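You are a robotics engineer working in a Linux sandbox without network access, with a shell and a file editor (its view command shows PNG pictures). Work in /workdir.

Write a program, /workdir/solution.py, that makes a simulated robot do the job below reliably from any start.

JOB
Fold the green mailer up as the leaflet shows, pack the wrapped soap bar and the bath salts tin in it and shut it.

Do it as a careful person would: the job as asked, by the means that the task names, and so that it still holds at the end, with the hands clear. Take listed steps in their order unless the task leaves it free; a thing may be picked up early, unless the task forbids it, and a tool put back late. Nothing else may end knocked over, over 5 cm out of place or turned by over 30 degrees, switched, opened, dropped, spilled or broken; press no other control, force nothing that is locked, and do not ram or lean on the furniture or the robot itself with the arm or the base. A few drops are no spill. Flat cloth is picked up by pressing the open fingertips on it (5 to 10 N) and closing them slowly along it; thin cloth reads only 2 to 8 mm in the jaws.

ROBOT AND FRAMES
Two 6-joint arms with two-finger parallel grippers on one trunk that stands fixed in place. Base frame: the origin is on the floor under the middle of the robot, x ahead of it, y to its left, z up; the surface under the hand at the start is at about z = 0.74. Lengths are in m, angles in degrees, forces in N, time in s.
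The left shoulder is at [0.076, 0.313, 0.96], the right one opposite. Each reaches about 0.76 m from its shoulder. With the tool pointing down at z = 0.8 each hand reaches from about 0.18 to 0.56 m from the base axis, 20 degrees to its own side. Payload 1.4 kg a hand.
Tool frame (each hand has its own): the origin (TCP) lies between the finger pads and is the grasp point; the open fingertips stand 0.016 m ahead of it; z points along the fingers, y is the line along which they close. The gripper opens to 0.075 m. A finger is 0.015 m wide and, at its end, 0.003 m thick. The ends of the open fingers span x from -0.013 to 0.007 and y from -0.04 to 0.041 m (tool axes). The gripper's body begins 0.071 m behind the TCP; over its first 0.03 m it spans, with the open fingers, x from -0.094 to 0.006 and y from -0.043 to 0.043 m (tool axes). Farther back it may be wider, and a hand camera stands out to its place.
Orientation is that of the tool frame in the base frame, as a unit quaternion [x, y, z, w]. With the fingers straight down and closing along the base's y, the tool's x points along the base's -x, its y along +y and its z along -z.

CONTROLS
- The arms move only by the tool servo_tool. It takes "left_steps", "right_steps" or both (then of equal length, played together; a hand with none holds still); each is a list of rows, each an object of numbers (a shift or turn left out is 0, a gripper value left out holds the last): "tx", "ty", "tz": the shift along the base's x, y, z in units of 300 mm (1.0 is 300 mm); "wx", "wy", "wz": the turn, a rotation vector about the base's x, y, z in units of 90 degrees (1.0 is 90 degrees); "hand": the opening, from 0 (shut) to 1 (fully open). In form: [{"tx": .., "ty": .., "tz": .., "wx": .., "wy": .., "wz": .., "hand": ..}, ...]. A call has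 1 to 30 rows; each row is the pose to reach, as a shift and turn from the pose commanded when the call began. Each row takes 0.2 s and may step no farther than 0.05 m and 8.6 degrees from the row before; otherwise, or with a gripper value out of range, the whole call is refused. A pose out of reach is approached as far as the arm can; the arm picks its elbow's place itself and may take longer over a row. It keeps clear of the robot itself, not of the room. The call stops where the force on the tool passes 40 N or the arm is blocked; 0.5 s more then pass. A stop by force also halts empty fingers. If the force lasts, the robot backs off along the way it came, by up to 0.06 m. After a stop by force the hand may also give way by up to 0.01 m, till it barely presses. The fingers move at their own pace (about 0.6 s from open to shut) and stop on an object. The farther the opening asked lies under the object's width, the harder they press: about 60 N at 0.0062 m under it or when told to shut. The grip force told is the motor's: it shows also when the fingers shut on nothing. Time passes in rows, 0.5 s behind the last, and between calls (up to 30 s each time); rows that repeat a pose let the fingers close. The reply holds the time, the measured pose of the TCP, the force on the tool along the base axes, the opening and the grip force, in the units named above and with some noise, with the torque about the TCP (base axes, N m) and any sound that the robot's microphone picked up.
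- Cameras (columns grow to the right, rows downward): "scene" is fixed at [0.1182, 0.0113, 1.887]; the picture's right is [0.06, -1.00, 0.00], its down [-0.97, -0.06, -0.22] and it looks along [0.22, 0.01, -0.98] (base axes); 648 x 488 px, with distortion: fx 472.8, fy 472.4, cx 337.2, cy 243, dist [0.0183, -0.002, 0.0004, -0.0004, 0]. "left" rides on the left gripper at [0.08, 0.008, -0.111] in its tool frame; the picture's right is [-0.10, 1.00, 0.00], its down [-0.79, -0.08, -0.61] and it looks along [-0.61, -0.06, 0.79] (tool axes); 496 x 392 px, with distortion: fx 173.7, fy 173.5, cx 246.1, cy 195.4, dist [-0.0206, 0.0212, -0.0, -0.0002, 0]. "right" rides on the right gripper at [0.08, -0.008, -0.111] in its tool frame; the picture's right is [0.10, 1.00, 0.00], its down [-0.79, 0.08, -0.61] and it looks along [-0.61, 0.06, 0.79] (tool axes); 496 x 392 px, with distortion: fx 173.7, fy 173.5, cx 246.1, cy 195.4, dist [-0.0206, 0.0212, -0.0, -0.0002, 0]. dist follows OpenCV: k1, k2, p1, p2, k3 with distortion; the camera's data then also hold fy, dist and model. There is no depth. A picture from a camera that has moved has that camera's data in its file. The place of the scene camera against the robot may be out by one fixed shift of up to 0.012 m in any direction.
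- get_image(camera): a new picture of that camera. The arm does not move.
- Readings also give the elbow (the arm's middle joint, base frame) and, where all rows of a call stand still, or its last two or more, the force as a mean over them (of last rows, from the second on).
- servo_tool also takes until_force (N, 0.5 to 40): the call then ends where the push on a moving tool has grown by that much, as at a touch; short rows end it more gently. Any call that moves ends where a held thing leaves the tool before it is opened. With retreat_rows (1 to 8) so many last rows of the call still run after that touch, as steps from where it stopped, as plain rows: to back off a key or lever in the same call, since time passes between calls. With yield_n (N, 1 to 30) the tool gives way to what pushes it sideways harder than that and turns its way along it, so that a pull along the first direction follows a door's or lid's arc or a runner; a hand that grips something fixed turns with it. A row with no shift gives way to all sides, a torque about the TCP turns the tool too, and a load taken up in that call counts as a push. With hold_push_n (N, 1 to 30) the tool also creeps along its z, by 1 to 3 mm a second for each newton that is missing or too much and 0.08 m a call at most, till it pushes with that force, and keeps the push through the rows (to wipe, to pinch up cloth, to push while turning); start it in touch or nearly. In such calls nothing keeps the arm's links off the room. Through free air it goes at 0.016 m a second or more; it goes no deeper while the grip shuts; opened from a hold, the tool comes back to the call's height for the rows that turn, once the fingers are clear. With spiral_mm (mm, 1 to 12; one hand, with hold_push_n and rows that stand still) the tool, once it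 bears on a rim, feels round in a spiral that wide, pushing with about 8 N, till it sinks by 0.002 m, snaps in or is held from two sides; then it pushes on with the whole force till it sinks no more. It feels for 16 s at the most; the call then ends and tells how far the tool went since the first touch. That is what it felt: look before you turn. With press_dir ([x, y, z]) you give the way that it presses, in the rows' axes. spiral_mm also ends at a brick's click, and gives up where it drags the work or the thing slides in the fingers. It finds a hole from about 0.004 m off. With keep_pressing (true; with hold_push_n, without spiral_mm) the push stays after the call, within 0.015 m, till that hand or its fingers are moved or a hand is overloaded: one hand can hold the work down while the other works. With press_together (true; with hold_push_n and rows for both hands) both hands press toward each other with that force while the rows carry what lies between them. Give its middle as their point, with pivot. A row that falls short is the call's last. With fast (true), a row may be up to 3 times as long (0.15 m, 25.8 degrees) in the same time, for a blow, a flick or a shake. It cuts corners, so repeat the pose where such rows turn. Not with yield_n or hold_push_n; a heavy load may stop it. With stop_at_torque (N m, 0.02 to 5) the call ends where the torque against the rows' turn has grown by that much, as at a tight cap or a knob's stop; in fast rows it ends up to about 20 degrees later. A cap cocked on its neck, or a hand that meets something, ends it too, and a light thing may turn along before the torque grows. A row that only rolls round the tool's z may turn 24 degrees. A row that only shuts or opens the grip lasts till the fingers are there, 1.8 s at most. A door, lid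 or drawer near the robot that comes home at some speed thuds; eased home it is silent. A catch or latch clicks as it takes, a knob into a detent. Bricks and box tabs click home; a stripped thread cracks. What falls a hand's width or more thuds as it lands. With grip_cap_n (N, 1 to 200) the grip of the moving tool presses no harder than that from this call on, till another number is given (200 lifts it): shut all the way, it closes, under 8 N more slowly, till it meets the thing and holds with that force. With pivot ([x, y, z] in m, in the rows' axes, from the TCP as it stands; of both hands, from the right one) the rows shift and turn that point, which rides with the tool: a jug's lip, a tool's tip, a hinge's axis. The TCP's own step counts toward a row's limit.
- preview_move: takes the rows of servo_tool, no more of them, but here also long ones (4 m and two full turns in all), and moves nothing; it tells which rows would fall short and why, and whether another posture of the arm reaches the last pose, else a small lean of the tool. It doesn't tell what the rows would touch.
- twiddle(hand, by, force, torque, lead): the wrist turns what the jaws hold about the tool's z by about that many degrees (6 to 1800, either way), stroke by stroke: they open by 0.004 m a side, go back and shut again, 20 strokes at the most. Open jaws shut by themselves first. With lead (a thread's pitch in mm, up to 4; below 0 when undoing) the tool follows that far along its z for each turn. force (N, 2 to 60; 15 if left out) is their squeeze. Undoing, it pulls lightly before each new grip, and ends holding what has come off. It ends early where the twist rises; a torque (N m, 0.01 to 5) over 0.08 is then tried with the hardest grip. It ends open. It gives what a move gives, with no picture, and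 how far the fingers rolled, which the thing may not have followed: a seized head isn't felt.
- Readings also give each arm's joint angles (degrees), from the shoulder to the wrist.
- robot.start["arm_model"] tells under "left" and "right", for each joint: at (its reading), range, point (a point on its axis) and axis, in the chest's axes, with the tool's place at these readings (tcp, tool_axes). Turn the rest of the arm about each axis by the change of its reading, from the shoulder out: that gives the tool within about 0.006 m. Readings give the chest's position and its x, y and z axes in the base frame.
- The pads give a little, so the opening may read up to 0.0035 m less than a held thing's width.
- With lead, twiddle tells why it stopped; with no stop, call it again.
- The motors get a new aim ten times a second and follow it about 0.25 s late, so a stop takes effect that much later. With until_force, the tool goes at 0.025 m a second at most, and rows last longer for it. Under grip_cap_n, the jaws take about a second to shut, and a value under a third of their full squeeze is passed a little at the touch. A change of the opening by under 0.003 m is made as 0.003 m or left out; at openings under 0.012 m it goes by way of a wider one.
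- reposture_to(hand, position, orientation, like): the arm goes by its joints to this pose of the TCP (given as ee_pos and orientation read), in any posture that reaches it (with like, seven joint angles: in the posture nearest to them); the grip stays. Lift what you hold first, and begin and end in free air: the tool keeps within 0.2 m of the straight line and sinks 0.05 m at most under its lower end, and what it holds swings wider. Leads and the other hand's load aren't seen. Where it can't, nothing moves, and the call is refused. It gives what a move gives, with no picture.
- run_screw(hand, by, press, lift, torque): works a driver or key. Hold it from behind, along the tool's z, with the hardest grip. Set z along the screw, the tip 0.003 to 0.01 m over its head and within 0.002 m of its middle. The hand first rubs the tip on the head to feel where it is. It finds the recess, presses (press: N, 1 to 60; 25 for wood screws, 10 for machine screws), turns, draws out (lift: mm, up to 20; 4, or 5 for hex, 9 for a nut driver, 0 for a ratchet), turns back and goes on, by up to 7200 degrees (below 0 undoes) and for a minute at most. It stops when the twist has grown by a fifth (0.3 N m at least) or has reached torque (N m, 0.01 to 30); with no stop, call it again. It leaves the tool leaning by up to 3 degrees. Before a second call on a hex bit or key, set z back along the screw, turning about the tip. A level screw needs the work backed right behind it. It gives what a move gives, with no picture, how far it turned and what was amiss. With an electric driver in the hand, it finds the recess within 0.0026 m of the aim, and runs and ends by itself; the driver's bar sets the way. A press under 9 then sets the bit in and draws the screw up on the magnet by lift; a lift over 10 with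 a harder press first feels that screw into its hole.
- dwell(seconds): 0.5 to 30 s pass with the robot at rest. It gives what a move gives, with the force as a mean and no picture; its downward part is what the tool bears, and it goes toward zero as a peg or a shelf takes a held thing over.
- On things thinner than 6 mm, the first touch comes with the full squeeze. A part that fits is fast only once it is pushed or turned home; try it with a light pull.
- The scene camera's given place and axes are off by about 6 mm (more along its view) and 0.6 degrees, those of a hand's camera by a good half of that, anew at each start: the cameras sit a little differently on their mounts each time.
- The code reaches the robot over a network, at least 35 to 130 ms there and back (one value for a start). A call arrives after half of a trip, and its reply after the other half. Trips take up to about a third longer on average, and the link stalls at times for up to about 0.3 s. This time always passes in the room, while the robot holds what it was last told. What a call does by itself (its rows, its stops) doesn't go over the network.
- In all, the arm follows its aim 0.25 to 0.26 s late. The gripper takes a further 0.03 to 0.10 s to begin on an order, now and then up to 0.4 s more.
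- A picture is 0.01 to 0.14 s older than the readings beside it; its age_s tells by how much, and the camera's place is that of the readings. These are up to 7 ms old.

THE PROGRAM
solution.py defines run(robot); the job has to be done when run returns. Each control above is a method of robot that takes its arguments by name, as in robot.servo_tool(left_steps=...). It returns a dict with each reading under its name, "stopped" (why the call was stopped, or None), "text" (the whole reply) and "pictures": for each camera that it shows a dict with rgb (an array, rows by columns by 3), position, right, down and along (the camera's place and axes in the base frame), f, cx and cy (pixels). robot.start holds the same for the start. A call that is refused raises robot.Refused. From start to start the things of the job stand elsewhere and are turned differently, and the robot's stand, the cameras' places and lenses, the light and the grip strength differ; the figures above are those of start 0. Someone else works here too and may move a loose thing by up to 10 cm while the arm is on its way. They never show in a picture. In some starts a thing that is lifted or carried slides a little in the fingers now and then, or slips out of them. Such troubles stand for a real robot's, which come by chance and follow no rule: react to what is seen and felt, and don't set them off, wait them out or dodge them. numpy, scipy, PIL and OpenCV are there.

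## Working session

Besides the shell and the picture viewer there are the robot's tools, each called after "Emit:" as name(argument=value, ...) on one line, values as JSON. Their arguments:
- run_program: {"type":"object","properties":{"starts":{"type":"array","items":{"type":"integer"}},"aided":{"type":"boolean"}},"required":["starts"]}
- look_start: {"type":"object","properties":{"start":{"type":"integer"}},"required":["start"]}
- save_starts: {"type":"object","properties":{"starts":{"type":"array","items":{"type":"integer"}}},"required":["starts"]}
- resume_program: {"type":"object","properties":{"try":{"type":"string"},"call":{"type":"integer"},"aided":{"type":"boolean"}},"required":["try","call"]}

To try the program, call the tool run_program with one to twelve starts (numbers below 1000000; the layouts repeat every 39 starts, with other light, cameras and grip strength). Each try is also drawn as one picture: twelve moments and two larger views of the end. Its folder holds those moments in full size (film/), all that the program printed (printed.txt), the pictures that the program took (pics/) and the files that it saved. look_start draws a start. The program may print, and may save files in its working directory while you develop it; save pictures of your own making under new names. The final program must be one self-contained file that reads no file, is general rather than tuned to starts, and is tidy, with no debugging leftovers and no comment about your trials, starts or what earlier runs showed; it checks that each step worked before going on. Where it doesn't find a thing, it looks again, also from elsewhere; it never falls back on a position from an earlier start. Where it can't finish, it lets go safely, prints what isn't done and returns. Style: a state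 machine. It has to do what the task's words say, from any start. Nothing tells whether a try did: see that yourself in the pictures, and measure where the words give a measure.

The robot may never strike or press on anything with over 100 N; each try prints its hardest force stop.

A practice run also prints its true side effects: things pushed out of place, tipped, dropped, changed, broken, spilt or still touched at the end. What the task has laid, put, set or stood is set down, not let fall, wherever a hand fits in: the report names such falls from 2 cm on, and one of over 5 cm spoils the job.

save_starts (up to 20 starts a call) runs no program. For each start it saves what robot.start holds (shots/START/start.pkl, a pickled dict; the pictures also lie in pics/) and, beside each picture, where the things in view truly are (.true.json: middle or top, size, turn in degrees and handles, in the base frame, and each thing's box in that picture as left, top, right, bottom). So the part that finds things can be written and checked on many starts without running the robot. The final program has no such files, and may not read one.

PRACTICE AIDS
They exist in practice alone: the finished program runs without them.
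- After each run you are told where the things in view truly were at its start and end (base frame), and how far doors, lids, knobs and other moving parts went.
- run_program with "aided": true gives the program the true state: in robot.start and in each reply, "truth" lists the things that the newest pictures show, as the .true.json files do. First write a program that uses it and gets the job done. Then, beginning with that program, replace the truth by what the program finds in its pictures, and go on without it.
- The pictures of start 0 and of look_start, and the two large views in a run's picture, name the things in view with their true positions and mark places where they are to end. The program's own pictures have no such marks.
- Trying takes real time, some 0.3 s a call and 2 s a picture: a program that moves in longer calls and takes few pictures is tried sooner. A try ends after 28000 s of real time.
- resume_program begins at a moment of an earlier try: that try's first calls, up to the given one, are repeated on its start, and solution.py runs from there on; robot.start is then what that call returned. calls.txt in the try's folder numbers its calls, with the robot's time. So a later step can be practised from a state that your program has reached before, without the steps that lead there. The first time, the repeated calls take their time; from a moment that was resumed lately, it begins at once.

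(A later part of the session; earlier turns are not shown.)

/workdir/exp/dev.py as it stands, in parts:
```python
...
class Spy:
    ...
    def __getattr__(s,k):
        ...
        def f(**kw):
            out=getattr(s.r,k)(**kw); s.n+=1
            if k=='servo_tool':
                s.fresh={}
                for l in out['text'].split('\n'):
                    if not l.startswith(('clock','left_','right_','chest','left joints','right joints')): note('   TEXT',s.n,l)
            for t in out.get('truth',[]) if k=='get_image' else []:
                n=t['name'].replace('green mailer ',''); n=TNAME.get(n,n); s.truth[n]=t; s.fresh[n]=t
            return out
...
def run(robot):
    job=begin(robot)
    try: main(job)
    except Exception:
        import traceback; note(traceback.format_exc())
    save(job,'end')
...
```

Emit:
run_program(starts=[8,1,5,13,19,26], aided=true)

```text
start 8: the program ran to its end; ended at 417 s after 321 calls; force stops 8, the hardest at 62 N; side effects: none; picture: runs/087_start8/film.png
truly, at the start (base frame, m): green mailer middle [0.437, -0.01, 0.741], turned -93.0 degrees; wrapped soap bar middle [0.572, 0.149, 0.749], turned -123.0 degrees; green mailer inside top [0.441, -0.011, 0.742], turned -93.0 degrees; bath salts tin middle [0.582, -0.338, 0.749], turned 94.0 degrees; green mailer left inner wall middle [0.447, 0.178, 0.741], turned to 0.0 degrees (shut 90.0, open 0.0); green mailer left wall top middle [0.445, 0.145, 0.741], turned to 0.0 degrees (shut 90.0, open 0.0); green mailer right inner wall middle [0.428, -0.198, 0.741], turned to 0.0 degrees (shut 90.0, open 0.0); green mailer left front ear middle [0.358, 0.107, 0.741], turned to -0.0 degrees (shut 90.0, open 0.0); green mailer left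 outer wall middle [0.443, 0.111, 0.741], turned to -0.0 degrees (shut 90.0, open 0.0); green mailer right wall top middle [0.43, -0.165, 0.741], turned to 0.0 degrees (shut 90.0, open 0.0)
truly, at the end (base frame, m): green mailer middle [0.396, 0.0, 0.741], turned -91.0 degrees; wrapped soap bar middle [0.492, 0.475, 0.749], turned -174.0 degrees; green mailer inside top [0.4, 0.0, 0.742], turned -91.0 degrees; bath salts tin middle [0.383, -0.458, 0.749], turned 120.0 degrees; green mailer right inner wall middle [0.391, -0.188, 0.741], turned to 0.1 degrees (shut 90.0, open 0.0); green mailer right front ear middle [0.307, -0.111, 0.741], turned to 0.0 degrees (shut 90.0, open 0.0); green mailer right wall top middle [0.392, -0.155, 0.741], turned to -0.1 degrees (shut 90.0, open 0.0); green mailer left inner wall middle [0.4, 0.188, 0.741], turned to 0.2 degrees (shut 90.0, open 0.0); green mailer left front ear middle [0.313, 0.115, 0.741], turned to 0.0 degrees (shut 90.0, open 0.0); green mailer left wall top middle [0.4, 0.155, 0.741], turned to -0.2 degrees (shut 90.0, open 0.0); green mailer right outer wall middle [0.393, -0.122, 0.741], turned to 0.0 degrees (shut 90.0, open 0.0); green mailer left outer wall middle [0.399, 0.122, 0.741], turned to 0.0 degrees (shut 90.0, open 0.0); green mailer right back ear middle [0.478, -0.115, 0.741], turned to 0.0 degrees (shut 90.0, open 0.0); green mailer front wall middle [0.309, 0.002, 0.741], turned to 0.1 degrees (shut 90.0, open 0.0); green mailer left back ear middle [0.484, 0.111, 0.741], turned to 0.0 degrees (shut 90.0, open 0.0)
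truly, parts that move: green mailer left inner wall turns from 90 (shut) to 0 (open) degrees: 0 at the start, 0 to 0.2 on the way, 0.2 at the end; green mailer left wall top turns from 90 (shut) to 0 (open) degrees: 0 at the start, -0.2 to 0 on the way, -0.2 at the end; green mailer right inner wall turns from 90 (shut) to 0 (open) degrees: 0 at the start, 0 to 0.7 on the way, 0.1 at the end; green mailer left front ear turns from 90 (shut) to 0 (open) degrees: -0 at the start, -0 to -0 on the way, 0 at the end; green mailer left outer wall turns from 90 (shut) to 0 (open) degrees: -0 at the start, -0 to -0 on the way, 0 at the end; green mailer right wall top turns from 90 (shut) to 0 (open) degrees: 0 at the start, -0.6 to 0 on the way, -0.1 at the end; green mailer right front ear turns from 90 (shut) to 0 (open) degrees: -0 at the start, -0 to -0 on the way, 0 at the end; green mailer right outer wall turns from 90 (shut) to 0 (open) degrees: -0 at the start, -0.1 to -0 on the way, 0 at the end
Not done: lift the front wall, lift the lid, fold the back wall up, fold the front wall up, fold the left ears in, fold the right ears in, stand the front wall upright, stand the back wall upright, lift the right flap, roll the right wall in, lift the left flap, roll the left wall in, fold the tuck flap, fold the left wing, fold the right wing, pack the soap, pack the tin, crease the lid, shut the lid (a move was stopped: out of reach).

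start 1: the program ran to its end; ended at 474 s after 302 calls; force stops 4, the hardest at 40 N; side effects: none; picture: runs/087_start1/film.png
truly, at the start (base frame, m): green mailer middle [0.448, -0.08, 0.741], turned -72.0 degrees; wrapped soap bar middle [0.537, 0.22, 0.749], turned 6.0 degrees; green mailer inside top [0.452, -0.079, 0.742], turned -72.0 degrees; bath salts tin middle [0.666, -0.229, 0.749], turned 61.0 degrees; green mailer right front ear middle [0.401, -0.214, 0.741], turned to -0.0 degrees (shut 90.0, open 0.0); green mailer front wall middle [0.366, -0.106, 0.741], turned to 0.0 degrees (shut 90.0, open 0.0); green mailer right outer wall middle [0.485, -0.196, 0.741], turned to -0.0 degrees (shut 90.0, open 0.0); green mailer right wall top middle [0.495, -0.228, 0.741], turned to 0.0 degrees (shut 90.0, open 0.0); green mailer right inner wall middle [0.505, -0.259, 0.741], turned to 0.0 degrees (shut 90.0, open 0.0); green mailer left front ear middle [0.333, 0.002, 0.741], turned to -0.0 degrees (shut 90.0, open 0.0); green mailer right back ear middle [0.564, -0.162, 0.741], turned to 0.0 degrees (shut 90.0, open 0.0); green mailer back wall middle [0.531, -0.053, 0.741], turned to -0.0 degrees (shut 90.0, open 0.0); green mailer left outer wall middle [0.411, 0.036, 0.741], turned to -0.0 degrees (shut 90.0, open 0.0); green mailer left wall top middle [0.401, 0.068, 0.741], turned to 0.0 degrees (shut 90.0, open 0.0); green mailer left back ear middle [0.495, 0.054, 0.741], turned to 0.0 degrees (shut 90.0, open 0.0); green mailer left inner wall middle [0.391, 0.099, 0.741], turned to 0.0 degrees (shut 90.0, open 0.0)
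truly, at the end (base frame, m): green mailer middle [0.392, -0.007, 0.741], turned -88.0 degrees; wrapped soap bar middle [0.518, 0.455, 0.749], turned 3.0 degrees; green mailer inside top [0.396, -0.007, 0.742], turned -88.0 degrees; bath salts tin middle [0.359, -0.472, 0.749], turned 73.0 degrees; green mailer left inner wall middle [0.386, 0.181, 0.741], turned to 0.1 degrees (shut 90.0, open 0.0); green mailer right inner wall middle [0.398, -0.195, 0.741], turned to 0.1 degrees (shut 90.0, open 0.0); green mailer left wall top middle [0.387, 0.148, 0.741], turned to -0.1 degrees (shut 90.0, open 0.0); green mailer left front ear middle [0.304, 0.103, 0.749], turned to 0.1 degrees (shut 90.0, open 0.0); green mailer right front ear middle [0.312, -0.123, 0.748], turned to 0.0 degrees (shut 90.0, open 0.0); green mailer right wall top middle [0.397, -0.162, 0.741], turned to -0.1 degrees (shut 90.0, open 0.0); green mailer left outer wall middle [0.388, 0.115, 0.741], turned to 0.0 degrees (shut 90.0, open 0.0); green mailer right outer wall middle [0.396, -0.129, 0.741], turned to 0.0 degrees (shut 90.0, open 0.0); green mailer left back ear middle [0.474, 0.109, 0.741], turned to 0.0 degrees (shut 90.0, open 0.0); green mailer right back ear middle [0.481, -0.117, 0.741], turned to 0.0 degrees (shut 90.0, open 0.0); green mailer front wall middle [0.307, -0.01, 0.749], turned to 14.7 degrees (shut 90.0, open 0.0); green mailer left lid wing middle [0.559, 0.104, 0.762], turned to 1.0 degrees (shut 90.0, open 0.0)
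truly, parts that move: green mailer right front ear turns from 90 (shut) to 0 (open) degrees: -0 at the start, -0 to -0 on the way, 0 at the end; green mailer front wall turns from 90 (shut) to 0 (open) degrees: 0 at the start, 0 to 14.7 on the way, 14.7 at the end; green mailer right outer wall turns from 90 (shut) to 0 (open) degrees: -0 at the start, -0.1 to 0.1 on the way, 0 at the end; green mailer right wall top turns from 90 (shut) to 0 (open) degrees: 0 at the start, -0.4 to 0 on the way, -0.1 at the end; green mailer right inner wall turns from 90 (shut) to 0 (open) degrees: 0 at the start, 0 to 0.4 on the way, 0.1 at the end; green mailer left front ear turns from 90 (shut) to 0 (open) degrees: -0 at the start, -0 to 0.2 on the way, 0.1 at the end; green mailer right back ear turns from 90 (shut) to 0 (open) degrees: 0 at the start, 0 to 0.1 on the way, 0 at the end; green mailer back wall turns from 90 (shut) to 0 (open) degrees: -0 at the start, -0.4 to -0 on the way, -0 at the end
Not done: lift the lid, fold the back wall up, fold the front wall up, fold the left ears in, fold the right ears in, stand the front wall upright, stand the back wall upright, lift the right flap, roll the right wall in, lift the left flap, roll the left wall in, fold the tuck flap, fold the left wing, fold the right wing, pack the soap, pack the tin, crease the lid, shut the lid (it did not work in several tries).

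start 5: the program ran to its end; ended at 207 s after 127 calls; force stops 0; side effects: none; picture: runs/087_start5/film.png
truly, at the start (base frame, m): green mailer middle [0.339, 0.135, 0.741], turned -120.0 degrees; wrapped soap bar middle [0.478, 0.261, 0.751], turned 83.0 degrees; green mailer inside top [0.343, 0.133, 0.742], turned -120.0 degrees; bath salts tin middle [0.578, -0.073, 0.749], turned -6.0 degrees; green mailer left front ear middle [0.321, 0.276, 0.741], turned to -0.0 degrees (shut 90.0, open 0.0); green mailer front wall middle [0.264, 0.178, 0.741], turned to -0.0 degrees (shut 90.0, open 0.0); green mailer left outer wall middle [0.4, 0.241, 0.741], turned to -0.0 degrees (shut 90.0, open 0.0); green mailer left wall top middle [0.416, 0.27, 0.741], turned to 0.0 degrees (shut 90.0, open 0.0); green mailer left inner wall middle [0.433, 0.298, 0.741], turned to -0.0 degrees (shut 90.0, open 0.0); green mailer left back ear middle [0.47, 0.191, 0.741], turned to 0.0 degrees (shut 90.0, open 0.0); green mailer back wall middle [0.415, 0.092, 0.741], turned to 0.0 degrees (shut 90.0, open 0.0); green mailer right front ear middle [0.209, 0.079, 0.741], turned to -0.0 degrees (shut 90.0, open 0.0); green mailer right outer wall middle [0.279, 0.029, 0.741], turned to -0.0 degrees (shut 90.0, open 0.0); leaflet middle [0.626, -0.365, 0.873], turned -77.0 degrees; green mailer right wall top middle [0.262, 0.0, 0.741], turned to -0.0 degrees (shut 90.0, open 0.0); green mailer left lid wing middle [0.543, 0.14, 0.741], turned to 0.0 degrees (shut 90.0, open 0.0)
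truly, at the end (base frame, m): green mailer middle [0.397, 0.002, 0.741], turned -89.0 degrees; wrapped soap bar middle [0.516, 0.454, 0.749], turned 4.0 degrees; green mailer inside top [0.401, 0.002, 0.742], turned -89.0 degrees; bath salts tin middle [0.369, -0.472, 0.749], turned -10.0 degrees; green mailer left inner wall middle [0.393, 0.19, 0.741], turned to 0.2 degrees (shut 90.0, open 0.0); green mailer right inner wall middle [0.401, -0.186, 0.741], turned to 0.2 degrees (shut 90.0, open 0.0); green mailer left wall top middle [0.393, 0.157, 0.741], turned to -0.2 degrees (shut 90.0, open 0.0); green mailer left front ear middle [0.309, 0.113, 0.741], turned to 0.0 degrees (shut 90.0, open 0.0); green mailer right wall top middle [0.4, -0.154, 0.741], turned to -0.2 degrees (shut 90.0, open 0.0); green mailer right front ear middle [0.314, -0.113, 0.741], turned to 0.0 degrees (shut 90.0, open 0.0); green mailer left outer wall middle [0.394, 0.124, 0.741], turned to 0.0 degrees (shut 90.0, open 0.0); green mailer right outer wall middle [0.399, -0.12, 0.741], turned to 0.0 degrees (shut 90.0, open 0.0); green mailer left back ear middle [0.48, 0.117, 0.741], turned to 0.0 degrees (shut 90.0, open 0.0); green mailer right back ear middle [0.485, -0.11, 0.741], turned to 0.1 degrees (shut 90.0, open 0.0); leaflet middle [0.653, -0.441, 0.873], turned -76.0 degrees; green mailer front wall middle [0.31, 0.0, 0.741], turned to 0.0 degrees (shut 90.0, open 0.0)
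truly, parts that move: green mailer left front ear turns from 90 (shut) to 0 (open) degrees: -0 at the start, -0 to -0 on the way, 0 at the end; green mailer front wall turns from 90 (shut) to 0 (open) degrees: -0 at the start, -0 to 0.1 on the way, 0 at the end; green mailer left outer wall turns from 90 (shut) to 0 (open) degrees: -0 at the start, -0 to -0 on the way, 0 at the end; green mailer left wall top turns from 90 (shut) to 0 (open) degrees: 0 at the start, -0.2 to 0 on the way, -0.2 at the end; green mailer left inner wall turns from 90 (shut) to 0 (open) degrees: -0 at the start, -0 to 0.2 on the way, 0.2 at the end; green mailer left back ear turns from 90 (shut) to 0 (open) degrees: 0 at the start, 0 to 0 on the way, 0 at the end; green mailer back wall turns from 90 (shut) to 0 (open) degrees: 0 at the start, -0.1 to 0 on the way, 0 at the end; green mailer right front ear turns from 90 (shut) to 0 (open) degrees: -0 at the start, -0 to -0 on the way, 0 at the end
Not done: lift the front wall, lift the lid, fold the back wall up, fold the front wall up, fold the left ears in, fold the right ears in, stand the front wall upright, stand the back wall upright, lift the right flap, roll the right wall in, lift the left flap, roll the left wall in, fold the tuck flap, fold the left wing, fold the right wing, pack the soap, pack the tin, crease the lid, shut the lid (it did not work in several tries).

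start 13: the program ran to its end; ended at 377 s after 358 calls; force stops 0; side effects: none; picture: runs/087_start13/film.png
truly, at the start (base frame, m): green mailer middle [0.477, -0.067, 0.741], turned -56.0 degrees; wrapped soap bar middle [0.738, 0.087, 0.75], turned -159.0 degrees; green mailer inside top [0.481, -0.065, 0.742], turned -56.0 degrees; bath salts tin middle [0.581, -0.357, 0.749], turned 149.0 degrees; green mailer left inner wall middle [0.372, 0.089, 0.741], turned to -0.0 degrees (shut 90.0, open 0.0); green mailer right front ear middle [0.47, -0.209, 0.741], turned to -0.0 degrees (shut 90.0, open 0.0)
truly, at the end (base frame, m): green mailer middle [0.477, -0.067, 0.741], turned -56.0 degrees; wrapped soap bar middle [0.738, 0.087, 0.75], turned -159.0 degrees; bath salts tin middle [0.581, -0.357, 0.749], turned 149.0 degrees; green mailer right front ear middle [0.47, -0.209, 0.741], turned to -0.0 degrees (shut 90.0, open 0.0); green mailer front wall middle [0.406, -0.116, 0.741], turned to 0.0 degrees (shut 90.0, open 0.0); green mailer left inner wall middle [0.372, 0.089, 0.741], turned to -0.0 degrees (shut 90.0, open 0.0); green mailer left wall top middle [0.39, 0.061, 0.741], turned to -0.0 degrees (shut 90.0, open 0.0); green mailer right outer wall middle [0.546, -0.168, 0.741], turned to 0.0 degrees (shut 90.0, open 0.0); green mailer right wall top middle [0.564, -0.196, 0.741], turned to 0.0 degrees (shut 90.0, open 0.0); green mailer right inner wall middle [0.583, -0.223, 0.741], turned to 0.0 degrees (shut 90.0, open 0.0); green mailer left front ear middle [0.343, -0.021, 0.741], turned to -0.0 degrees (shut 90.0, open 0.0); green mailer left outer wall middle [0.409, 0.034, 0.741], turned to -0.0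 degrees (shut 90.0, open 0.0); green mailer left back ear middle [0.485, 0.074, 0.741], turned to 0.0 degrees (shut 90.0, open 0.0); green mailer left lid wing middle [0.562, 0.118, 0.741], turned to 0.0 degrees (shut 90.0, open 0.0)
truly, parts that move: green mailer left inner wall turns from 90 (shut) to 0 (open) degrees: -0 at the start, -0 to -0 on the way, -0 at the end; green mailer right front ear turns from 90 (shut) to 0 (open) degrees: -0 at the start, -0 to -0 on the way, -0 at the end; green mailer front wall turns from 90 (shut) to 0 (open) degrees: 0 at the start, 0 to 0 on the way, 0 at the end; green mailer left wall top turns from 90 (shut) to 0 (open) degrees: -0 at the start, -0 to -0 on the way, -0 at the end; green mailer right outer wall turns from 90 (shut) to 0 (open) degrees: 0 at the start, 0 to 0 on the way, 0 at the end; green mailer right wall top turns from 90 (shut) to 0 (open) degrees: 0 at the start, 0 to 0 on the way, 0 at the end; green mailer right inner wall turns from 90 (shut) to 0 (open) degrees: 0 at the start, 0 to 0 on the way, 0 at the end; green mailer left front ear turns from 90 (shut) to 0 (open) degrees: -0 at the start, -0 to -0 on the way, -0 at the end
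Not done: lift the front wall, lift the lid, fold the back wall up, fold the front wall up, fold the left ears in, fold the right ears in, stand the front wall upright, stand the back wall upright, lift the right flap, roll the right wall in, lift the left flap, roll the left wall in, fold the tuck flap, fold the left wing, fold the right wing, pack the soap, pack the tin, crease the lid, shut the lid (the soap had been moved).

start 19: the program ran to its end; ended at 263 s after 144 calls; force stops 0; side effects: none; picture: runs/087_start19/film.png
truly, at the start (base frame, m): green mailer middle [0.264, 0.1, 0.741], turned -78.0 degrees; wrapped soap bar middle [0.597, 0.202, 0.749], turned 145.0 degrees; green mailer inside top [0.268, 0.101, 0.742], turned -78.0 degrees; bath salts tin middle [0.433, -0.178, 0.749], turned 145.0 degrees; green mailer right wall top middle [0.297, -0.051, 0.741], turned to 0.0 degrees (shut 90.0, open 0.0); green mailer right outer wall middle [0.29, -0.019, 0.741], turned to -0.0 degrees (shut 90.0, open 0.0); green mailer right inner wall middle [0.304, -0.083, 0.741], turned to 0.0 degrees (shut 90.0, open 0.0); green mailer right front ear middle [0.205, -0.028, 0.741], turned to -0.0 degrees (shut 90.0, open 0.0); green mailer right back ear middle [0.372, 0.008, 0.741], turned to 0.0 degrees (shut 90.0, open 0.0); green mailer front wall middle [0.18, 0.082, 0.741], turned to 0.0 degrees (shut 90.0, open 0.0); green mailer back wall middle [0.349, 0.119, 0.741], turned to -0.0 degrees (shut 90.0, open 0.0); green mailer right lid wing middle [0.457, 0.034, 0.741], turned to 0.0 degrees (shut 90.0, open 0.0); green mailer lid middle [0.433, 0.137, 0.741], turned to -0.0 degrees (shut 90.0, open 0.0); green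 mailer left front ear middle [0.157, 0.193, 0.741], turned to -0.0 degrees (shut 90.0, open 0.0); green mailer left outer wall middle [0.238, 0.22, 0.741], turned to -0.0 degrees (shut 90.0, open 0.0); green mailer left back ear middle [0.324, 0.229, 0.741], turned to 0.0 degrees (shut 90.0, open 0.0)
truly, at the end (base frame, m): green mailer middle [0.382, 0.075, 0.741], turned -76.0 degrees; wrapped soap bar middle [0.501, 0.462, 0.749], turned -177.0 degrees; green mailer inside top [0.386, 0.076, 0.742], turned -76.0 degrees; bath salts tin middle [0.364, -0.467, 0.749], turned 146.0 degrees; green mailer left inner wall middle [0.335, 0.258, 0.741], turned to 0.1 degrees (shut 90.0, open 0.0); green mailer left wall top middle [0.343, 0.226, 0.741], turned to -0.1 degrees (shut 90.0, open 0.0); green mailer left front ear middle [0.272, 0.164, 0.75], turned to 0.0 degrees (shut 90.0, open 0.0); green mailer left outer wall middle [0.351, 0.194, 0.741], turned to 0.0 degrees (shut 90.0, open 0.0); green mailer left back ear middle [0.436, 0.206, 0.741], turned to 0.0 degrees (shut 90.0, open 0.0); green mailer left lid wing middle [0.519, 0.22, 0.764], turned to 0.5 degrees (shut 90.0, open 0.0); green mailer front wall middle [0.299, 0.054, 0.75], turned to 16.9 degrees (shut 90.0, open 0.0); green mailer right inner wall middle [0.429, -0.107, 0.741], turned to 0.1 degrees (shut 90.0, open 0.0); green mailer right front ear middle [0.328, -0.055, 0.75], turned to 0.0 degrees (shut 90.0, open 0.0); green mailer back wall middle [0.466, 0.097, 0.741], turned to -0.0 degrees (shut 90.0, open 0.0); green mailer right wall top middle [0.42, -0.075, 0.741], turned to -0.1 degrees (shut 90.0, open 0.0); green mailer lid middle [0.545, 0.117, 0.764], turned to 24.2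 degrees (shut 90.0, open 0.0)
truly, parts that move: green mailer right wall top turns from 90 (shut) to 0 (open) degrees: 0 at the start, -0.1 to 0 on the way, -0.1 at the end; green mailer right outer wall turns from 90 (shut) to 0 (open) degrees: -0 at the start, -0 to -0 on the way, 0 at the end; green mailer right inner wall turns from 90 (shut) to 0 (open) degrees: 0 at the start, 0 to 0.1 on the way, 0.1 at the end; green mailer right front ear turns from 90 (shut) to 0 (open) degrees: -0 at the start, -0 to -0 on the way, 0 at the end; green mailer right back ear turns from 90 (shut) to 0 (open) degrees: 0 at the start, 0 to 0 on the way, 0 at the end; green mailer front wall turns from 90 (shut) to 0 (open) degrees: 0 at the start, 0 to 17 on the way, 16.9 at the end; green mailer back wall turns from 90 (shut) to 0 (open) degrees: -0 at the start, -0 to -0 on the way, -0 at the end; green mailer right lid wing turns from 90 (shut) to 0 (open) degrees: 0 at the start, 0 to 0 on the way, 0 at the end
Not done: lift the lid, fold the back wall up, fold the front wall up, fold the left ears in, fold the right ears in, stand the front wall upright, stand the back wall upright, lift the right flap, roll the right wall in, lift the left flap, roll the left wall in, fold the tuck flap, fold the left wing, fold the right wing, pack the soap, pack the tin, crease the lid, shut the lid (it did not work in several tries).

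start 26: the program ran to its end; ended at 297 s after 174 calls; force stops 0; side effects: none; picture: runs/087_start26/film.png
truly, at the start (base frame, m): green mailer middle [0.391, -0.011, 0.741], turned 45.0 degrees; wrapped soap bar middle [0.526, 0.312, 0.749], turned -106.0 degrees; green mailer inside top [0.388, -0.008, 0.742], turned 45.0 degrees; bath salts tin middle [0.466, -0.251, 0.749], turned 74.0 degrees; green mailer right lid wing middle [0.342, 0.187, 0.741], turned to 0.0 degrees (shut 90.0, open 0.0); green mailer tuck flap middle [0.21, 0.17, 0.741], turned to -0.0 degrees (shut 90.0, open 0.0); green mailer left inner wall middle [0.258, -0.144, 0.741], turned to 0.0 degrees (shut 90.0, open 0.0); green mailer left front ear middle [0.371, -0.151, 0.741], turned to -0.0 degrees (shut 90.0, open 0.0); green mailer left wall top middle [0.281, -0.121, 0.741], turned to 0.0 degrees (shut 90.0, open 0.0); green mailer lid middle [0.268, 0.111, 0.741], turned to -0.0 degrees (shut 90.0, open 0.0); green mailer left outer wall middle [0.305, -0.097, 0.741], turned to -0.0 degrees (shut 90.0, open 0.0); green mailer right back ear middle [0.41, 0.13, 0.741], turned to 0.0 degrees (shut 90.0, open 0.0)
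truly, at the end (base frame, m): green mailer middle [0.389, -0.002, 0.741], turned -85.0 degrees; wrapped soap bar middle [0.504, 0.469, 0.749], turned -176.0 degrees; green mailer inside top [0.393, -0.002, 0.742], turned -85.0 degrees; bath salts tin middle [0.369, -0.469, 0.749], turned 86.0 degrees; green mailer left inner wall middle [0.372, 0.185, 0.741], turned to 0.1 degrees (shut 90.0, open 0.0); green mailer right inner wall middle [0.406, -0.19, 0.741], turned to 0.2 degrees (shut 90.0, open 0.0); green mailer left wall top middle [0.375, 0.152, 0.741], turned to -0.1 degrees (shut 90.0, open 0.0); green mailer right front ear middle [0.315, -0.122, 0.749], turned to 0.0 degrees (shut 90.0, open 0.0); green mailer right wall top middle [0.403, -0.157, 0.741], turned to -0.2 degrees (shut 90.0, open 0.0); green mailer left front ear middle [0.295, 0.103, 0.749], turned to 0.0 degrees (shut 90.0, open 0.0); green mailer left outer wall middle [0.378, 0.119, 0.741], turned to 0.0 degrees (shut 90.0, open 0.0); green mailer right outer wall middle [0.4, -0.124, 0.741], turned to 0.0 degrees (shut 90.0, open 0.0); green mailer left back ear middle [0.464, 0.118, 0.741], turned to 0.0 degrees (shut 90.0, open 0.0); green mailer right back ear middle [0.484, -0.107, 0.741], turned to 0.0 degrees (shut 90.0, open 0.0); green mailer front wall middle [0.304, -0.01, 0.75], turned to 16.4 degrees (shut 90.0, open 0.0); green mailer left lid wing middle [0.548, 0.118, 0.764], turned to 0.4 degrees (shut 90.0, open 0.0)
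truly, parts that move: green mailer right lid wing turns from 90 (shut) to 0 (open) degrees: 0 at the start, 0 to 0 on the way, 0 at the end; green mailer tuck flap turns from 90 (shut) to 0 (open) degrees: -0 at the start, -0.4 to 0.3 on the way, -0.3 at the end; green mailer left inner wall turns from 90 (shut) to 0 (open) degrees: 0 at the start, 0 to 0.1 on the way, 0.1 at the end; green mailer left front ear turns from 90 (shut) to 0 (open) degrees: -0 at the start, -0 to 0.1 on the way, 0 at the end; green mailer left wall top turns from 90 (shut) to 0 (open) degrees: 0 at the start, -0.1 to 0 on the way, -0.1 at the end; green mailer lid turns from 90 (shut) to 0 (open) degrees: -0 at the start, -0 to 24 on the way, 24 at the end; green mailer left outer wall turns from 90 (shut) to 0 (open) degrees: -0 at the start, -0 to -0 on the way, 0 at the end; green mailer right back ear turns from 90 (shut) to 0 (open) degrees: 0 at the start, 0 to 0.1 on the way, 0 at the end
Not done: lift the lid, fold the back wall up, fold the front wall up, fold the left ears in, fold the right ears in, stand the front wall upright, stand the back wall upright, lift the right flap, roll the right wall in, lift the left flap, roll the left wall in, fold the tuck flap, fold the left wing, fold the right wing, pack the soap, pack the tin, crease the lid, shut the lid (it did not work in several tries).
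```

```bash
cd /workdir; for s in 8 1; do echo == $s; grep -v "^calibrated\|^ \[\|^ *-\?[0-9]" runs/087_start$s/log.txt | cut -c1-200 | head -90; done
```

```text
== 8
search [ 0.43  -0.02   0.741] -91.999999999908 0.8339015245437622
blank [ 0.4333 -0.0178  0.741 ] -93.82800840184552 scene [-0.0157  0.0093  0.0036 -0.0126 -0.0114 -0.0091]
table near 0.20500000000000002 far [0.7  0.7  0.7  0.71 0.71 0.9  0.9  0.9  0.9  0.9  0.9  0.9  0.81 0.8  0.8  0.82 0.8 ] shift [-0.0035 -0.0009  0.      0.      0.     -0.0158]
   soap [0.57  0.137 0.74 ] err [-0.8 -2. ]
   tin [ 0.5735 -0.349   0.74  ] err [ 0.4 -0.9]
SAVED call 37 t=43.8 surveyed
hover soap 0.65 [-0.0015 -0.0015  0.      0.      0.      0.    ]
hover soap 0.59 [-0.006   0.      0.      0.      0.      0.0175]
hover tin 0.68 [-0.006  0.     0.     0.     0.     0.   ]
hover tin 0.71 [-0.0015  0.0015  0.      0.      0.      0.    ]
[60] SEE M [0.437, -0.01, 0.741] yaw -93.0 tilt 0 
      off the expected pose [ 0.  0. -0.]
PLACE [0.38  0.    0.741] -85.99999999991401 cramped False gap 0.06082355454035457
   TEXT 61 stops so far: 1, the hardest at 40 N
   TEXT 61 stopped in row 21 (left hand): the force on the tool passed its limit at 40 N (the readings are from after the stop); the commanded pose is now the measured one
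TROUBLE a move was stopped: stopped in row 21 (left hand): the force on the tool passed its limit at 40 N (the readings are from after the stop); the commanded pose is now the measured one
   TEXT 62 stops so far: 1, the hardest at 40 N
   TEXT 63 stops so far: 1, the hardest at 40 N
   TEXT 64 stops so far: 1, the hardest at 40 N
   TEXT 65 stops so far: 1, the hardest at 40 N
   TEXT 66 stops so far: 1, the hardest at 40 N
   TEXT 67 stops so far: 1, the hardest at 40 N
   TEXT 68 stops so far: 1, the hardest at 40 N
   TEXT 69 stops so far: 1, the hardest at 40 N
[72] SEE M [0.431, -0.008, 0.741] yaw -92.0 tilt 0 
      off the expected pose [-6.   2.1  1. ]
PLACE [0.38  0.    0.741] -85.99999999991401 cramped False gap 0.05387602773934316
   TEXT 79 left hand out of reach, approached as far as the arm can: row 22 (row 22: the arm would meet the robot's body; short by 0.011 m and 0.0 degrees)
   TEXT 79 stops so far: 1, the hardest at 40 N
TROUBLE a move was stopped: out of reach
   TEXT 80 left hand out of reach, approached as far as the arm can: row 1 (row 1: the arm would meet the robot's body; short by 0.008 m and 1.0 degrees)
   TEXT 80 stops so far: 1, the hardest at 40 N
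   TEXT 81 left hand out of reach, approached as far as the arm can: row 1 (row 1: the arm would meet the robot's body; short by 0.021 m and 1.0 degrees)
   TEXT 81 stops so far: 1, the hardest at 40 N
   TEXT 82 stops so far: 1, the hardest at 40 N
   TEXT 83 stops so far: 1, the hardest at 40 N
   TEXT 84 stops so far: 1, the hardest at 40 N
   TEXT 85 stops so far: 1, the hardest at 40 N
   TEXT 86 stops so far: 1, the hardest at 40 N
   TEXT 87 stops so far: 1, the hardest at 40 N
[90] SEE M [0.419, 0.003, 0.741] yaw -94.0 tilt 0 
      off the expected pose [-11.8  11.2  -2.1]
PLACE [0.38  0.    0.741] -85.99999999991401 cramped False gap 0.04459406056249472
   TEXT 97 stops so far: 2, the hardest at 46 N
   TEXT 97 stopped in row 13 (left hand): the force on the tool passed its limit at 46 N (the readings are from after the stop); the commanded pose is now the measured one
TROUBLE a move was stopped: stopped in row 13 (left hand): the force on the tool passed its limit at 46 N (the readings are from after the stop); the commanded pose is now the measured one
   TEXT 98 stops so far: 2, the hardest at 46 N
   TEXT 99 stops so far: 2, the hardest at 46 N
   TEXT 100 stops so far: 2, the hardest at 46 N
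   TEXT 101 stops so far: 2, the hardest at 46 N
   TEXT 102 stops so far: 2, the hardest at 46 N
   TEXT 103 stops so far: 2, the hardest at 46 N
   TEXT 104 stops so far: 2, the hardest at 46 N
   TEXT 105 stops so far: 2, the hardest at 46 N
[108] SEE M [0.419, 0.003, 0.741] yaw -94.0 tilt 0 
      off the expected pose [0. 0. 0.]
PLACE [0.38  0.    0.741] -85.99999999991401 cramped False gap 0.04459406056249472
   TEXT 115 stops so far: 3, the hardest at 46 N
   TEXT 115 stopped in row 20 (left hand): the force on the tool passed its limit at 40 N (the readings are from after the stop); the commanded pose is now the measured one
TROUBLE a move was stopped: stopped in row 20 (left hand): the force on the tool passed its limit at 40 N (the readings are from after the stop); the commanded pose is now the measured one
   TEXT 116 stops so far: 3, the hardest at 46 N
   TEXT 117 stops so far: 3, the hardest at 46 N
   TEXT 118 stops so far: 3, the hardest at 46 N
   TEXT 119 stops so far: 3, the hardest at 46 N
   TEXT 120 stops so far: 3, the hardest at 46 N
   TEXT 121 stops so far: 3, the hardest at 46 N
   TEXT 122 stops so far: 3, the hardest at 46 N
   TEXT 123 stops so far: 3, the hardest at 46 N
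[126] SEE M [0.415, 0.004, 0.741] yaw -93.0 tilt 0 
      off the expected pose [-4.   1.1  0.8]
PLACE [0.38  0.    0.741] -85.99999999991401 cramped False gap 0.03987785058252985
   TEXT 133 left hand out of reach, approached as far as the arm can: row 21 (row 21: the arm would meet the robot's body; short by 0.009 m and 0.0 degrees)
   TEXT 133 stops so far: 3, the hardest at 46 N
TROUBLE a move was stopped: out of reach
   TEXT 134 left hand out of reach, approached as far as the arm can: row 1 (row 1: the arm would meet the robot's body; short by 0.008 m and 1.0 degrees)
   TEXT 134 stops so far: 3, the hardest at 46 N
   TEXT 135 left hand out of reach, approached as far as the arm can: row 1 (row 1: the arm would meet the robot's body; short by 0.021 m and 1.0 degrees)
   TEXT 135 stops so far: 3, the hardest at 46 N
   TEXT 136 stops so far: 3, the hardest at 46 N
   TEXT 137 stops so far: 3, the hardest at 46 N
   TEXT 138 stops so far: 3, the hardest at 46 N
   TEXT 139 stops so far: 3, the hardest at 46 N
   TEXT 140 stops so far: 3, the hardest at 46 N
   TEXT 141 stops so far: 3, the hardest at 46 N
[144] SEE M [0.411, 0.001, 0.741] yaw -94.0 tilt 0 
      off the expected pose [-4.  -2.9 -0.5]
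PLACE [0.38  0.    0.741] -85.99999999991401 cramped False gap 0.03813776976361659
   TEXT 151 stops so far: 4, the hardest at 54 N
   TEXT 151 stopped in row 13 (right hand): the force on the tool passed its limit at 54 N (the readings are from after the stop); the commanded pose is now the measured one
TROUBLE a move was stopped: stopped in row 13 (right hand): the force on the tool passed its limit at 54 N (the readings are from after the stop); the commanded pose is now the measured one
== 1
search [ 0.44  -0.08   0.741] -71.999999999928 0.7815397381782532
blank [ 0.4476 -0.0664  0.741 ] -70.71621525263919 scene [-0.0166 -0.005  -0.0018  0.0125 -0.0143  0.0209]
table near 0.305 far [0.84 0.82 0.82 0.82 0.82 0.82 0.9  0.9  0.9  0.9  0.9  0.9  0.9  0.9  0.9  0.89 0.88] shift [-0.0023  0.0021  0.      0.      0.      0.0256]
   soap [0.5245 0.235  0.74  ] err [-4.4 -0.8]
   tin [ 0.669 -0.208  0.74 ] err [-0.4  1.8]
SAVED call 37 t=42.7 surveyed
hover soap 0.72 [-0.0045  0.      0.      0.      0.      0.    ]
hover soap 0.7 [-0.0075  0.      0.      0.      0.     -0.0349]
hover tin 0.61 [-0.0015 -0.0045  0.      0.      0.      0.    ]
hover tin 0.62 [-0.003  0.003  0.     0.     0.     0.   ]
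[60] SEE M [0.448, -0.08, 0.741] yaw -72.0 tilt 0 
      off the expected pose [ 0. -0.  0.]
PLACE [0.452 0.    0.741] -97.99999999990199 cramped True gap 0.10478016369043505
   TEXT 61 stops so far: 1, the hardest at 40 N
   TEXT 61 stopped in row 16 (right hand): the force on the tool passed its limit at 40 N (the readings are from after the stop); the commanded pose is now the measured one
TROUBLE a move was stopped: stopped in row 16 (right hand): the force on the tool passed its limit at 40 N (the readings are from after the stop); the commanded pose is now the measured one
   TEXT 62 stops so far: 1, the hardest at 40 N
   TEXT 63 stops so far: 1, the hardest at 40 N
   TEXT 64 stops so far: 1, the hardest at 40 N
   TEXT 65 stops so far: 1, the hardest at 40 N
   TEXT 66 stops so far: 1, the hardest at 40 N
   TEXT 67 stops so far: 1, the hardest at 40 N
   TEXT 68 stops so far: 1, the hardest at 40 N
   TEXT 69 stops so far: 1, the hardest at 40 N
[72] SEE M [0.448, -0.082, 0.741] yaw -72.0 tilt 0 
      off the expected pose [ 0.1 -2.   0. ]
PLACE [0.452 0.    0.741] -97.99999999990199 cramped True gap 0.10605600316994453
   TEXT 79 stops so far: 2, the hardest at 40 N
   TEXT 79 stopped in row 28 (left hand): the force on the tool passed its limit at 40 N (the readings are from after the stop); the commanded pose is now the measured one
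TROUBLE a move was stopped: stopped in row 28 (left hand): the force on the tool passed its limit at 40 N (the readings are from after the stop); the commanded pose is now the measured one
   TEXT 80 stops so far: 2, the hardest at 40 N
   TEXT 81 stops so far: 2, the hardest at 40 N
   TEXT 82 stops so far: 2, the hardest at 40 N
   TEXT 83 stops so far: 2, the hardest at 40 N
   TEXT 84 stops so far: 2, the hardest at 40 N
   TEXT 85 stops so far: 2, the hardest at 40 N
   TEXT 86 stops so far: 2, the hardest at 40 N
   TEXT 87 stops so far: 2, the hardest at 40 N
[90] SEE M [0.466, -0.048, 0.741] yaw -86.0 tilt 0 
      off the expected pose [ 17.1  34.4 -13.9]
PLACE [0.452 0.    0.741] -97.99999999990199 cramped False gap 0.05373384312783983
   TEXT 97 stops so far: 3, the hardest at 40 N
   TEXT 97 stopped in row 22 (right hand): the force on the tool passed its limit at 40 N (the readings are from after the stop); the commanded pose is now the measured one
TROUBLE a move was stopped: stopped in row 22 (right hand): the force on the tool passed its limit at 40 N (the readings are from after the stop); the commanded pose is now the measured one
   TEXT 98 stops so far: 3, the hardest at 40 N
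   TEXT 99 stops so far: 3, the hardest at 40 N
   TEXT 100 stops so far: 3, the hardest at 40 N
   TEXT 101 stops so far: 3, the hardest at 40 N
   TEXT 102 stops so far: 3, the hardest at 40 N
   TEXT 103 stops so far: 3, the hardest at 40 N
   TEXT 104 stops so far: 3, the hardest at 40 N
   TEXT 105 stops so far: 3, the hardest at 40 N
[108] SEE M [0.469, -0.03, 0.741] yaw -93.0 tilt 0 
      off the expected pose [ 2.5 18.1 -6.8]
PLACE [0.452 0.    0.741] -97.99999999990199 cramped False gap 0.029409355847146205
   TEXT 115 stops so far: 3, the hardest at 40 N
   TEXT 116 stops so far: 3, the hardest at 40 N
[119] SEE M [0.471, -0.018, 0.741] yaw -95.0 tilt 0 
      off the expected pose [17.  -3.8  4.6]
   TEXT 120 stops so far: 3, the hardest at 40 N
   TEXT 121 stops so far: 3, the hardest at 40 N
[124] SEE M [0.47, -0.018, 0.741] yaw -94.0 tilt 0 
      off the expected pose [16.  -3.8  5.3]
   TEXT 125 stops so far: 3, the hardest at 40 N
   TEXT 126 stops so far: 3, the hardest at 40 N
[129] SEE M [0.468, -0.017, 0.741] yaw -95.0 tilt 0 
      off the expected pose [14.  -2.9  4.4]
   TEXT 130 stops so far: 3, the hardest at 40 N
   TEXT 131 stops so far: 3, the hardest at 40 N
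[134] SEE M [0.466, -0.017, 0.741] yaw -96.0 tilt 0 
      off the expected pose [12.  -2.9  3.6]
   TEXT 135 stops so far: 3, the hardest at 40 N
   TEXT 136 stops so far: 3, the hardest at 40 N
[139] SEE M [0.466, -0.016, 0.741] yaw -96.0 tilt 0 
      off the expected pose [12.  -1.9  3.5]
   TEXT 140 stops so far: 3, the hardest at 40 N
   TEXT 141 stops so far: 3, the hardest at 40 N
[144] SEE M [0.465, -0.016, 0.741] yaw -96.0 tilt 0 
      off the expected pose [11.  -2.   3.6]
   TEXT 145 stops so far: 3, the hardest at 40 N
   TEXT 146 stops so far: 3, the hardest at 40 N
[149] SEE M [0.464, -0.015, 0.741] yaw -97.0 tilt 0 
      off the expected pose [10.  -1.   2.6]
   TEXT 150 stops so far: 3, the hardest at 40 N
   TEXT 151 stops so far: 3, the hardest at 40 N
[154] SEE M [0.463, -0.015, 0.741] yaw -97.0 tilt 0 
      off the expected pose [ 9.  -1.   2.8]
   TEXT 155 stops so far: 3, the hardest at 40 N
   TEXT 156 stops so far: 3, the hardest at 40 N
[159] SEE M [0.463, -0.015, 0.741] yaw -97.0 tilt 0 
```

```bash
cd /workdir && cat > lg <<'E'
#!/bin/bash
# lg [width] [drop-regex] [start]: logs of the last run(s)
for d in $(ls -d /workdir/runs/* | grep "$(ls -d /workdir/runs/* | tail -1 | sed 's/_start.*//')" | grep "start${3:-.*}$"); do echo "== $d"; cat $d/log.txt | grep -v "stops so far\|^calibrated\|^ \[\|^ *-\?[0-9]\|^search\|^blank" | sed -E "s/ (${2:-zzz})=[-0-9]+//g; s/\(the readings are from.*//" | cut -c1-${1:-200}; done
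E
sed -i "s/'left joints','right joints'))/'left joints','right joints','stops so far'))/" exp/dev.py
./lg 180 zzz 5 | head -70; ./lg 180 zzz 19 | head -90
```

```text
== /workdir/runs/087_start5
table near 0.16999999999999998 far [0.57 0.56 0.54 0.52 0.5  0.5  0.9  0.9  0.88 0.9  0.9  0.85 0.82 0.82 0.82 0.68 0.67] shift [-0.0102 -0.003   0.      0.      0.      0.0234]
   soap [0.463 0.27  0.74 ] err [1.5 0.9]
   tin [ 0.5695 -0.062   0.74  ] err [0.2 0.5]
SAVED call 37 t=44.1 surveyed
hover soap 0.7 [0.     0.0015 0.     0.     0.     0.    ]
hover soap 0.67 [-0.006  -0.0015  0.      0.      0.      0.0175]
hover tin 0.71 [-0.003  0.     0.     0.     0.     0.   ]
hover tin 0.73 [-0.0015  0.003   0.      0.      0.      0.    ]
[60] SEE M [0.339, 0.135, 0.741] yaw -120.0 tilt 0 
      off the expected pose [0. 0. 0.]
PLACE [0.38  0.    0.741] -85.99999999991401 cramped False gap 0.17838993692751853
[66] SEE M [0.383, 0.041, 0.741] yaw -97.0 tilt 0 
      off the expected pose [ 2.6 18.9 -3.1]
[71] SEE M [0.396, 0.008, 0.741] yaw -90.0 tilt 0 
      off the expected pose [ 5.5 14.2 -2.5]
[76] SEE M [0.396, 0.001, 0.741] yaw -88.0 tilt 0 
      off the expected pose [ 5.6  7.2 -0.9]
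[81] SEE M [0.395, 0.001, 0.741] yaw -88.0 tilt 0 
      off the expected pose [ 4.6  7.2 -0.9]
[85] SEE M [0.395, 0.001, 0.741] yaw -88.0 tilt 0 
STEP lift the front wall 1
SAVED call 85 t=125.0 
[89] SEE M [0.395, 0.001, 0.741] yaw -88.0 tilt 0 
[95] SEE M [0.395, 0.001, 0.741] yaw -88.0 tilt 0 
STEP lift the front wall 2
SAVED call 95 t=141.5 
[101] SEE M [0.396, 0.001, 0.741] yaw -88.0 tilt 0 
STEP lift the front wall 3
SAVED call 101 t=153.5 
[107] SEE M [0.396, 0.001, 0.741] yaw -89.0 tilt 0 
STEP lift the front wall 4
SAVED call 107 t=165.5 
[113] SEE M [0.396, 0.002, 0.741] yaw -89.0 tilt 0 
STEP lift the front wall 5
SAVED call 113 t=177.7 
[119] SEE M [0.397, 0.002, 0.741] yaw -89.0 tilt 0 
GIVE UP it did not work in several tries
SAVED call 127 t=206.8 end
== /workdir/runs/087_start19
table near 0.16399999999999995 far [0.61 0.6  0.6  0.58 0.58 0.57 0.57 0.57 0.84 0.85 0.84 0.84 0.84 0.84 0.84 0.71 0.7 ] shift [ 0.0049 -0.0007  0.      0.      0.      0.0161]
   soap [0.5975 0.2095 0.74  ] err [-1.1 -1.3]
   tin [ 0.4395 -0.173   0.74  ] err [-1.2 -1.2]
SAVED call 37 t=46.0 surveyed
hover soap 0.69 [-0.0015  0.0015  0.      0.      0.      0.    ]
hover soap 0.7 [-0.0015  0.      0.      0.      0.     -0.0349]
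hover tin 0.7 [-0.0045  0.      0.      0.      0.      0.    ]
hover tin 0.7 [-0.0045  0.003   0.      0.      0.      0.    ]
[60] SEE M [0.264, 0.1, 0.741] yaw -78.0 tilt 0 
      off the expected pose [ 0.  0. -0.]
PLACE [0.38  0.075 0.741] -73.999999999926 cramped True gap 0.11665206344080647
[65] SEE M [0.4, 0.079, 0.741] yaw -78.0 tilt 0 
      off the expected pose [23.6  9.7 -3.2]
[70] SEE M [0.385, 0.076, 0.741] yaw -76.0 tilt 0 
      off the expected pose [ 8.6  6.4 -0.9]
[75] SEE M [0.38, 0.074, 0.741] yaw -75.0 tilt 0 
      off the expected pose [3.7 4.4 0.1]
[79] SEE M [0.38, 0.074, 0.741] yaw -75.0 tilt 0 
STEP lift the front wall 1
SAVED call 79 t=121.1 
[83] SEE M [0.38, 0.074, 0.741] yaw -75.0 tilt 0 
[89] SEE M [0.38, 0.074, 0.741] yaw -75.0 tilt 0 
STEP lift the front wall 2
SAVED call 89 t=137.7 
[95] SEE M [0.381, 0.074, 0.741] yaw -75.0 tilt 0 front=7
STEP lift the front wall 3
SAVED call 95 t=149.8 
[101] SEE M [0.381, 0.075, 0.741] yaw -76.0 tilt 0 front=17
PLACE [0.38  0.075 0.741] -73.999999999926 cramped False gap 0.007587319693341028
STEP lift the lid 1
SAVED call 101 t=161.8 
[106] SEE M [0.382, 0.075, 0.741] yaw -76.0 tilt 0 front=17
[112] SEE M [0.382, 0.076, 0.741] yaw -76.0 tilt 0 front=17
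STEP lift the lid 2
SAVED call 112 t=194.6 
[118] SEE M [0.382, 0.076, 0.741] yaw -76.0 tilt 0 front=17
STEP lift the lid 3
SAVED call 118 t=207.7 
[124] SEE M [0.383, 0.076, 0.741] yaw -76.0 tilt 0 front=17
STEP lift the lid 4
SAVED call 124 t=220.8 
[130] SEE M [0.383, 0.076, 0.741] yaw -76.0 tilt 0 front=17
STEP lift the lid 5
SAVED call 130 t=233.7 
[136] SEE M [0.383, 0.076, 0.741] yaw -76.0 tilt 0 front=17
GIVE UP it did not work in several tries
SAVED call 144 t=263.4 end
```

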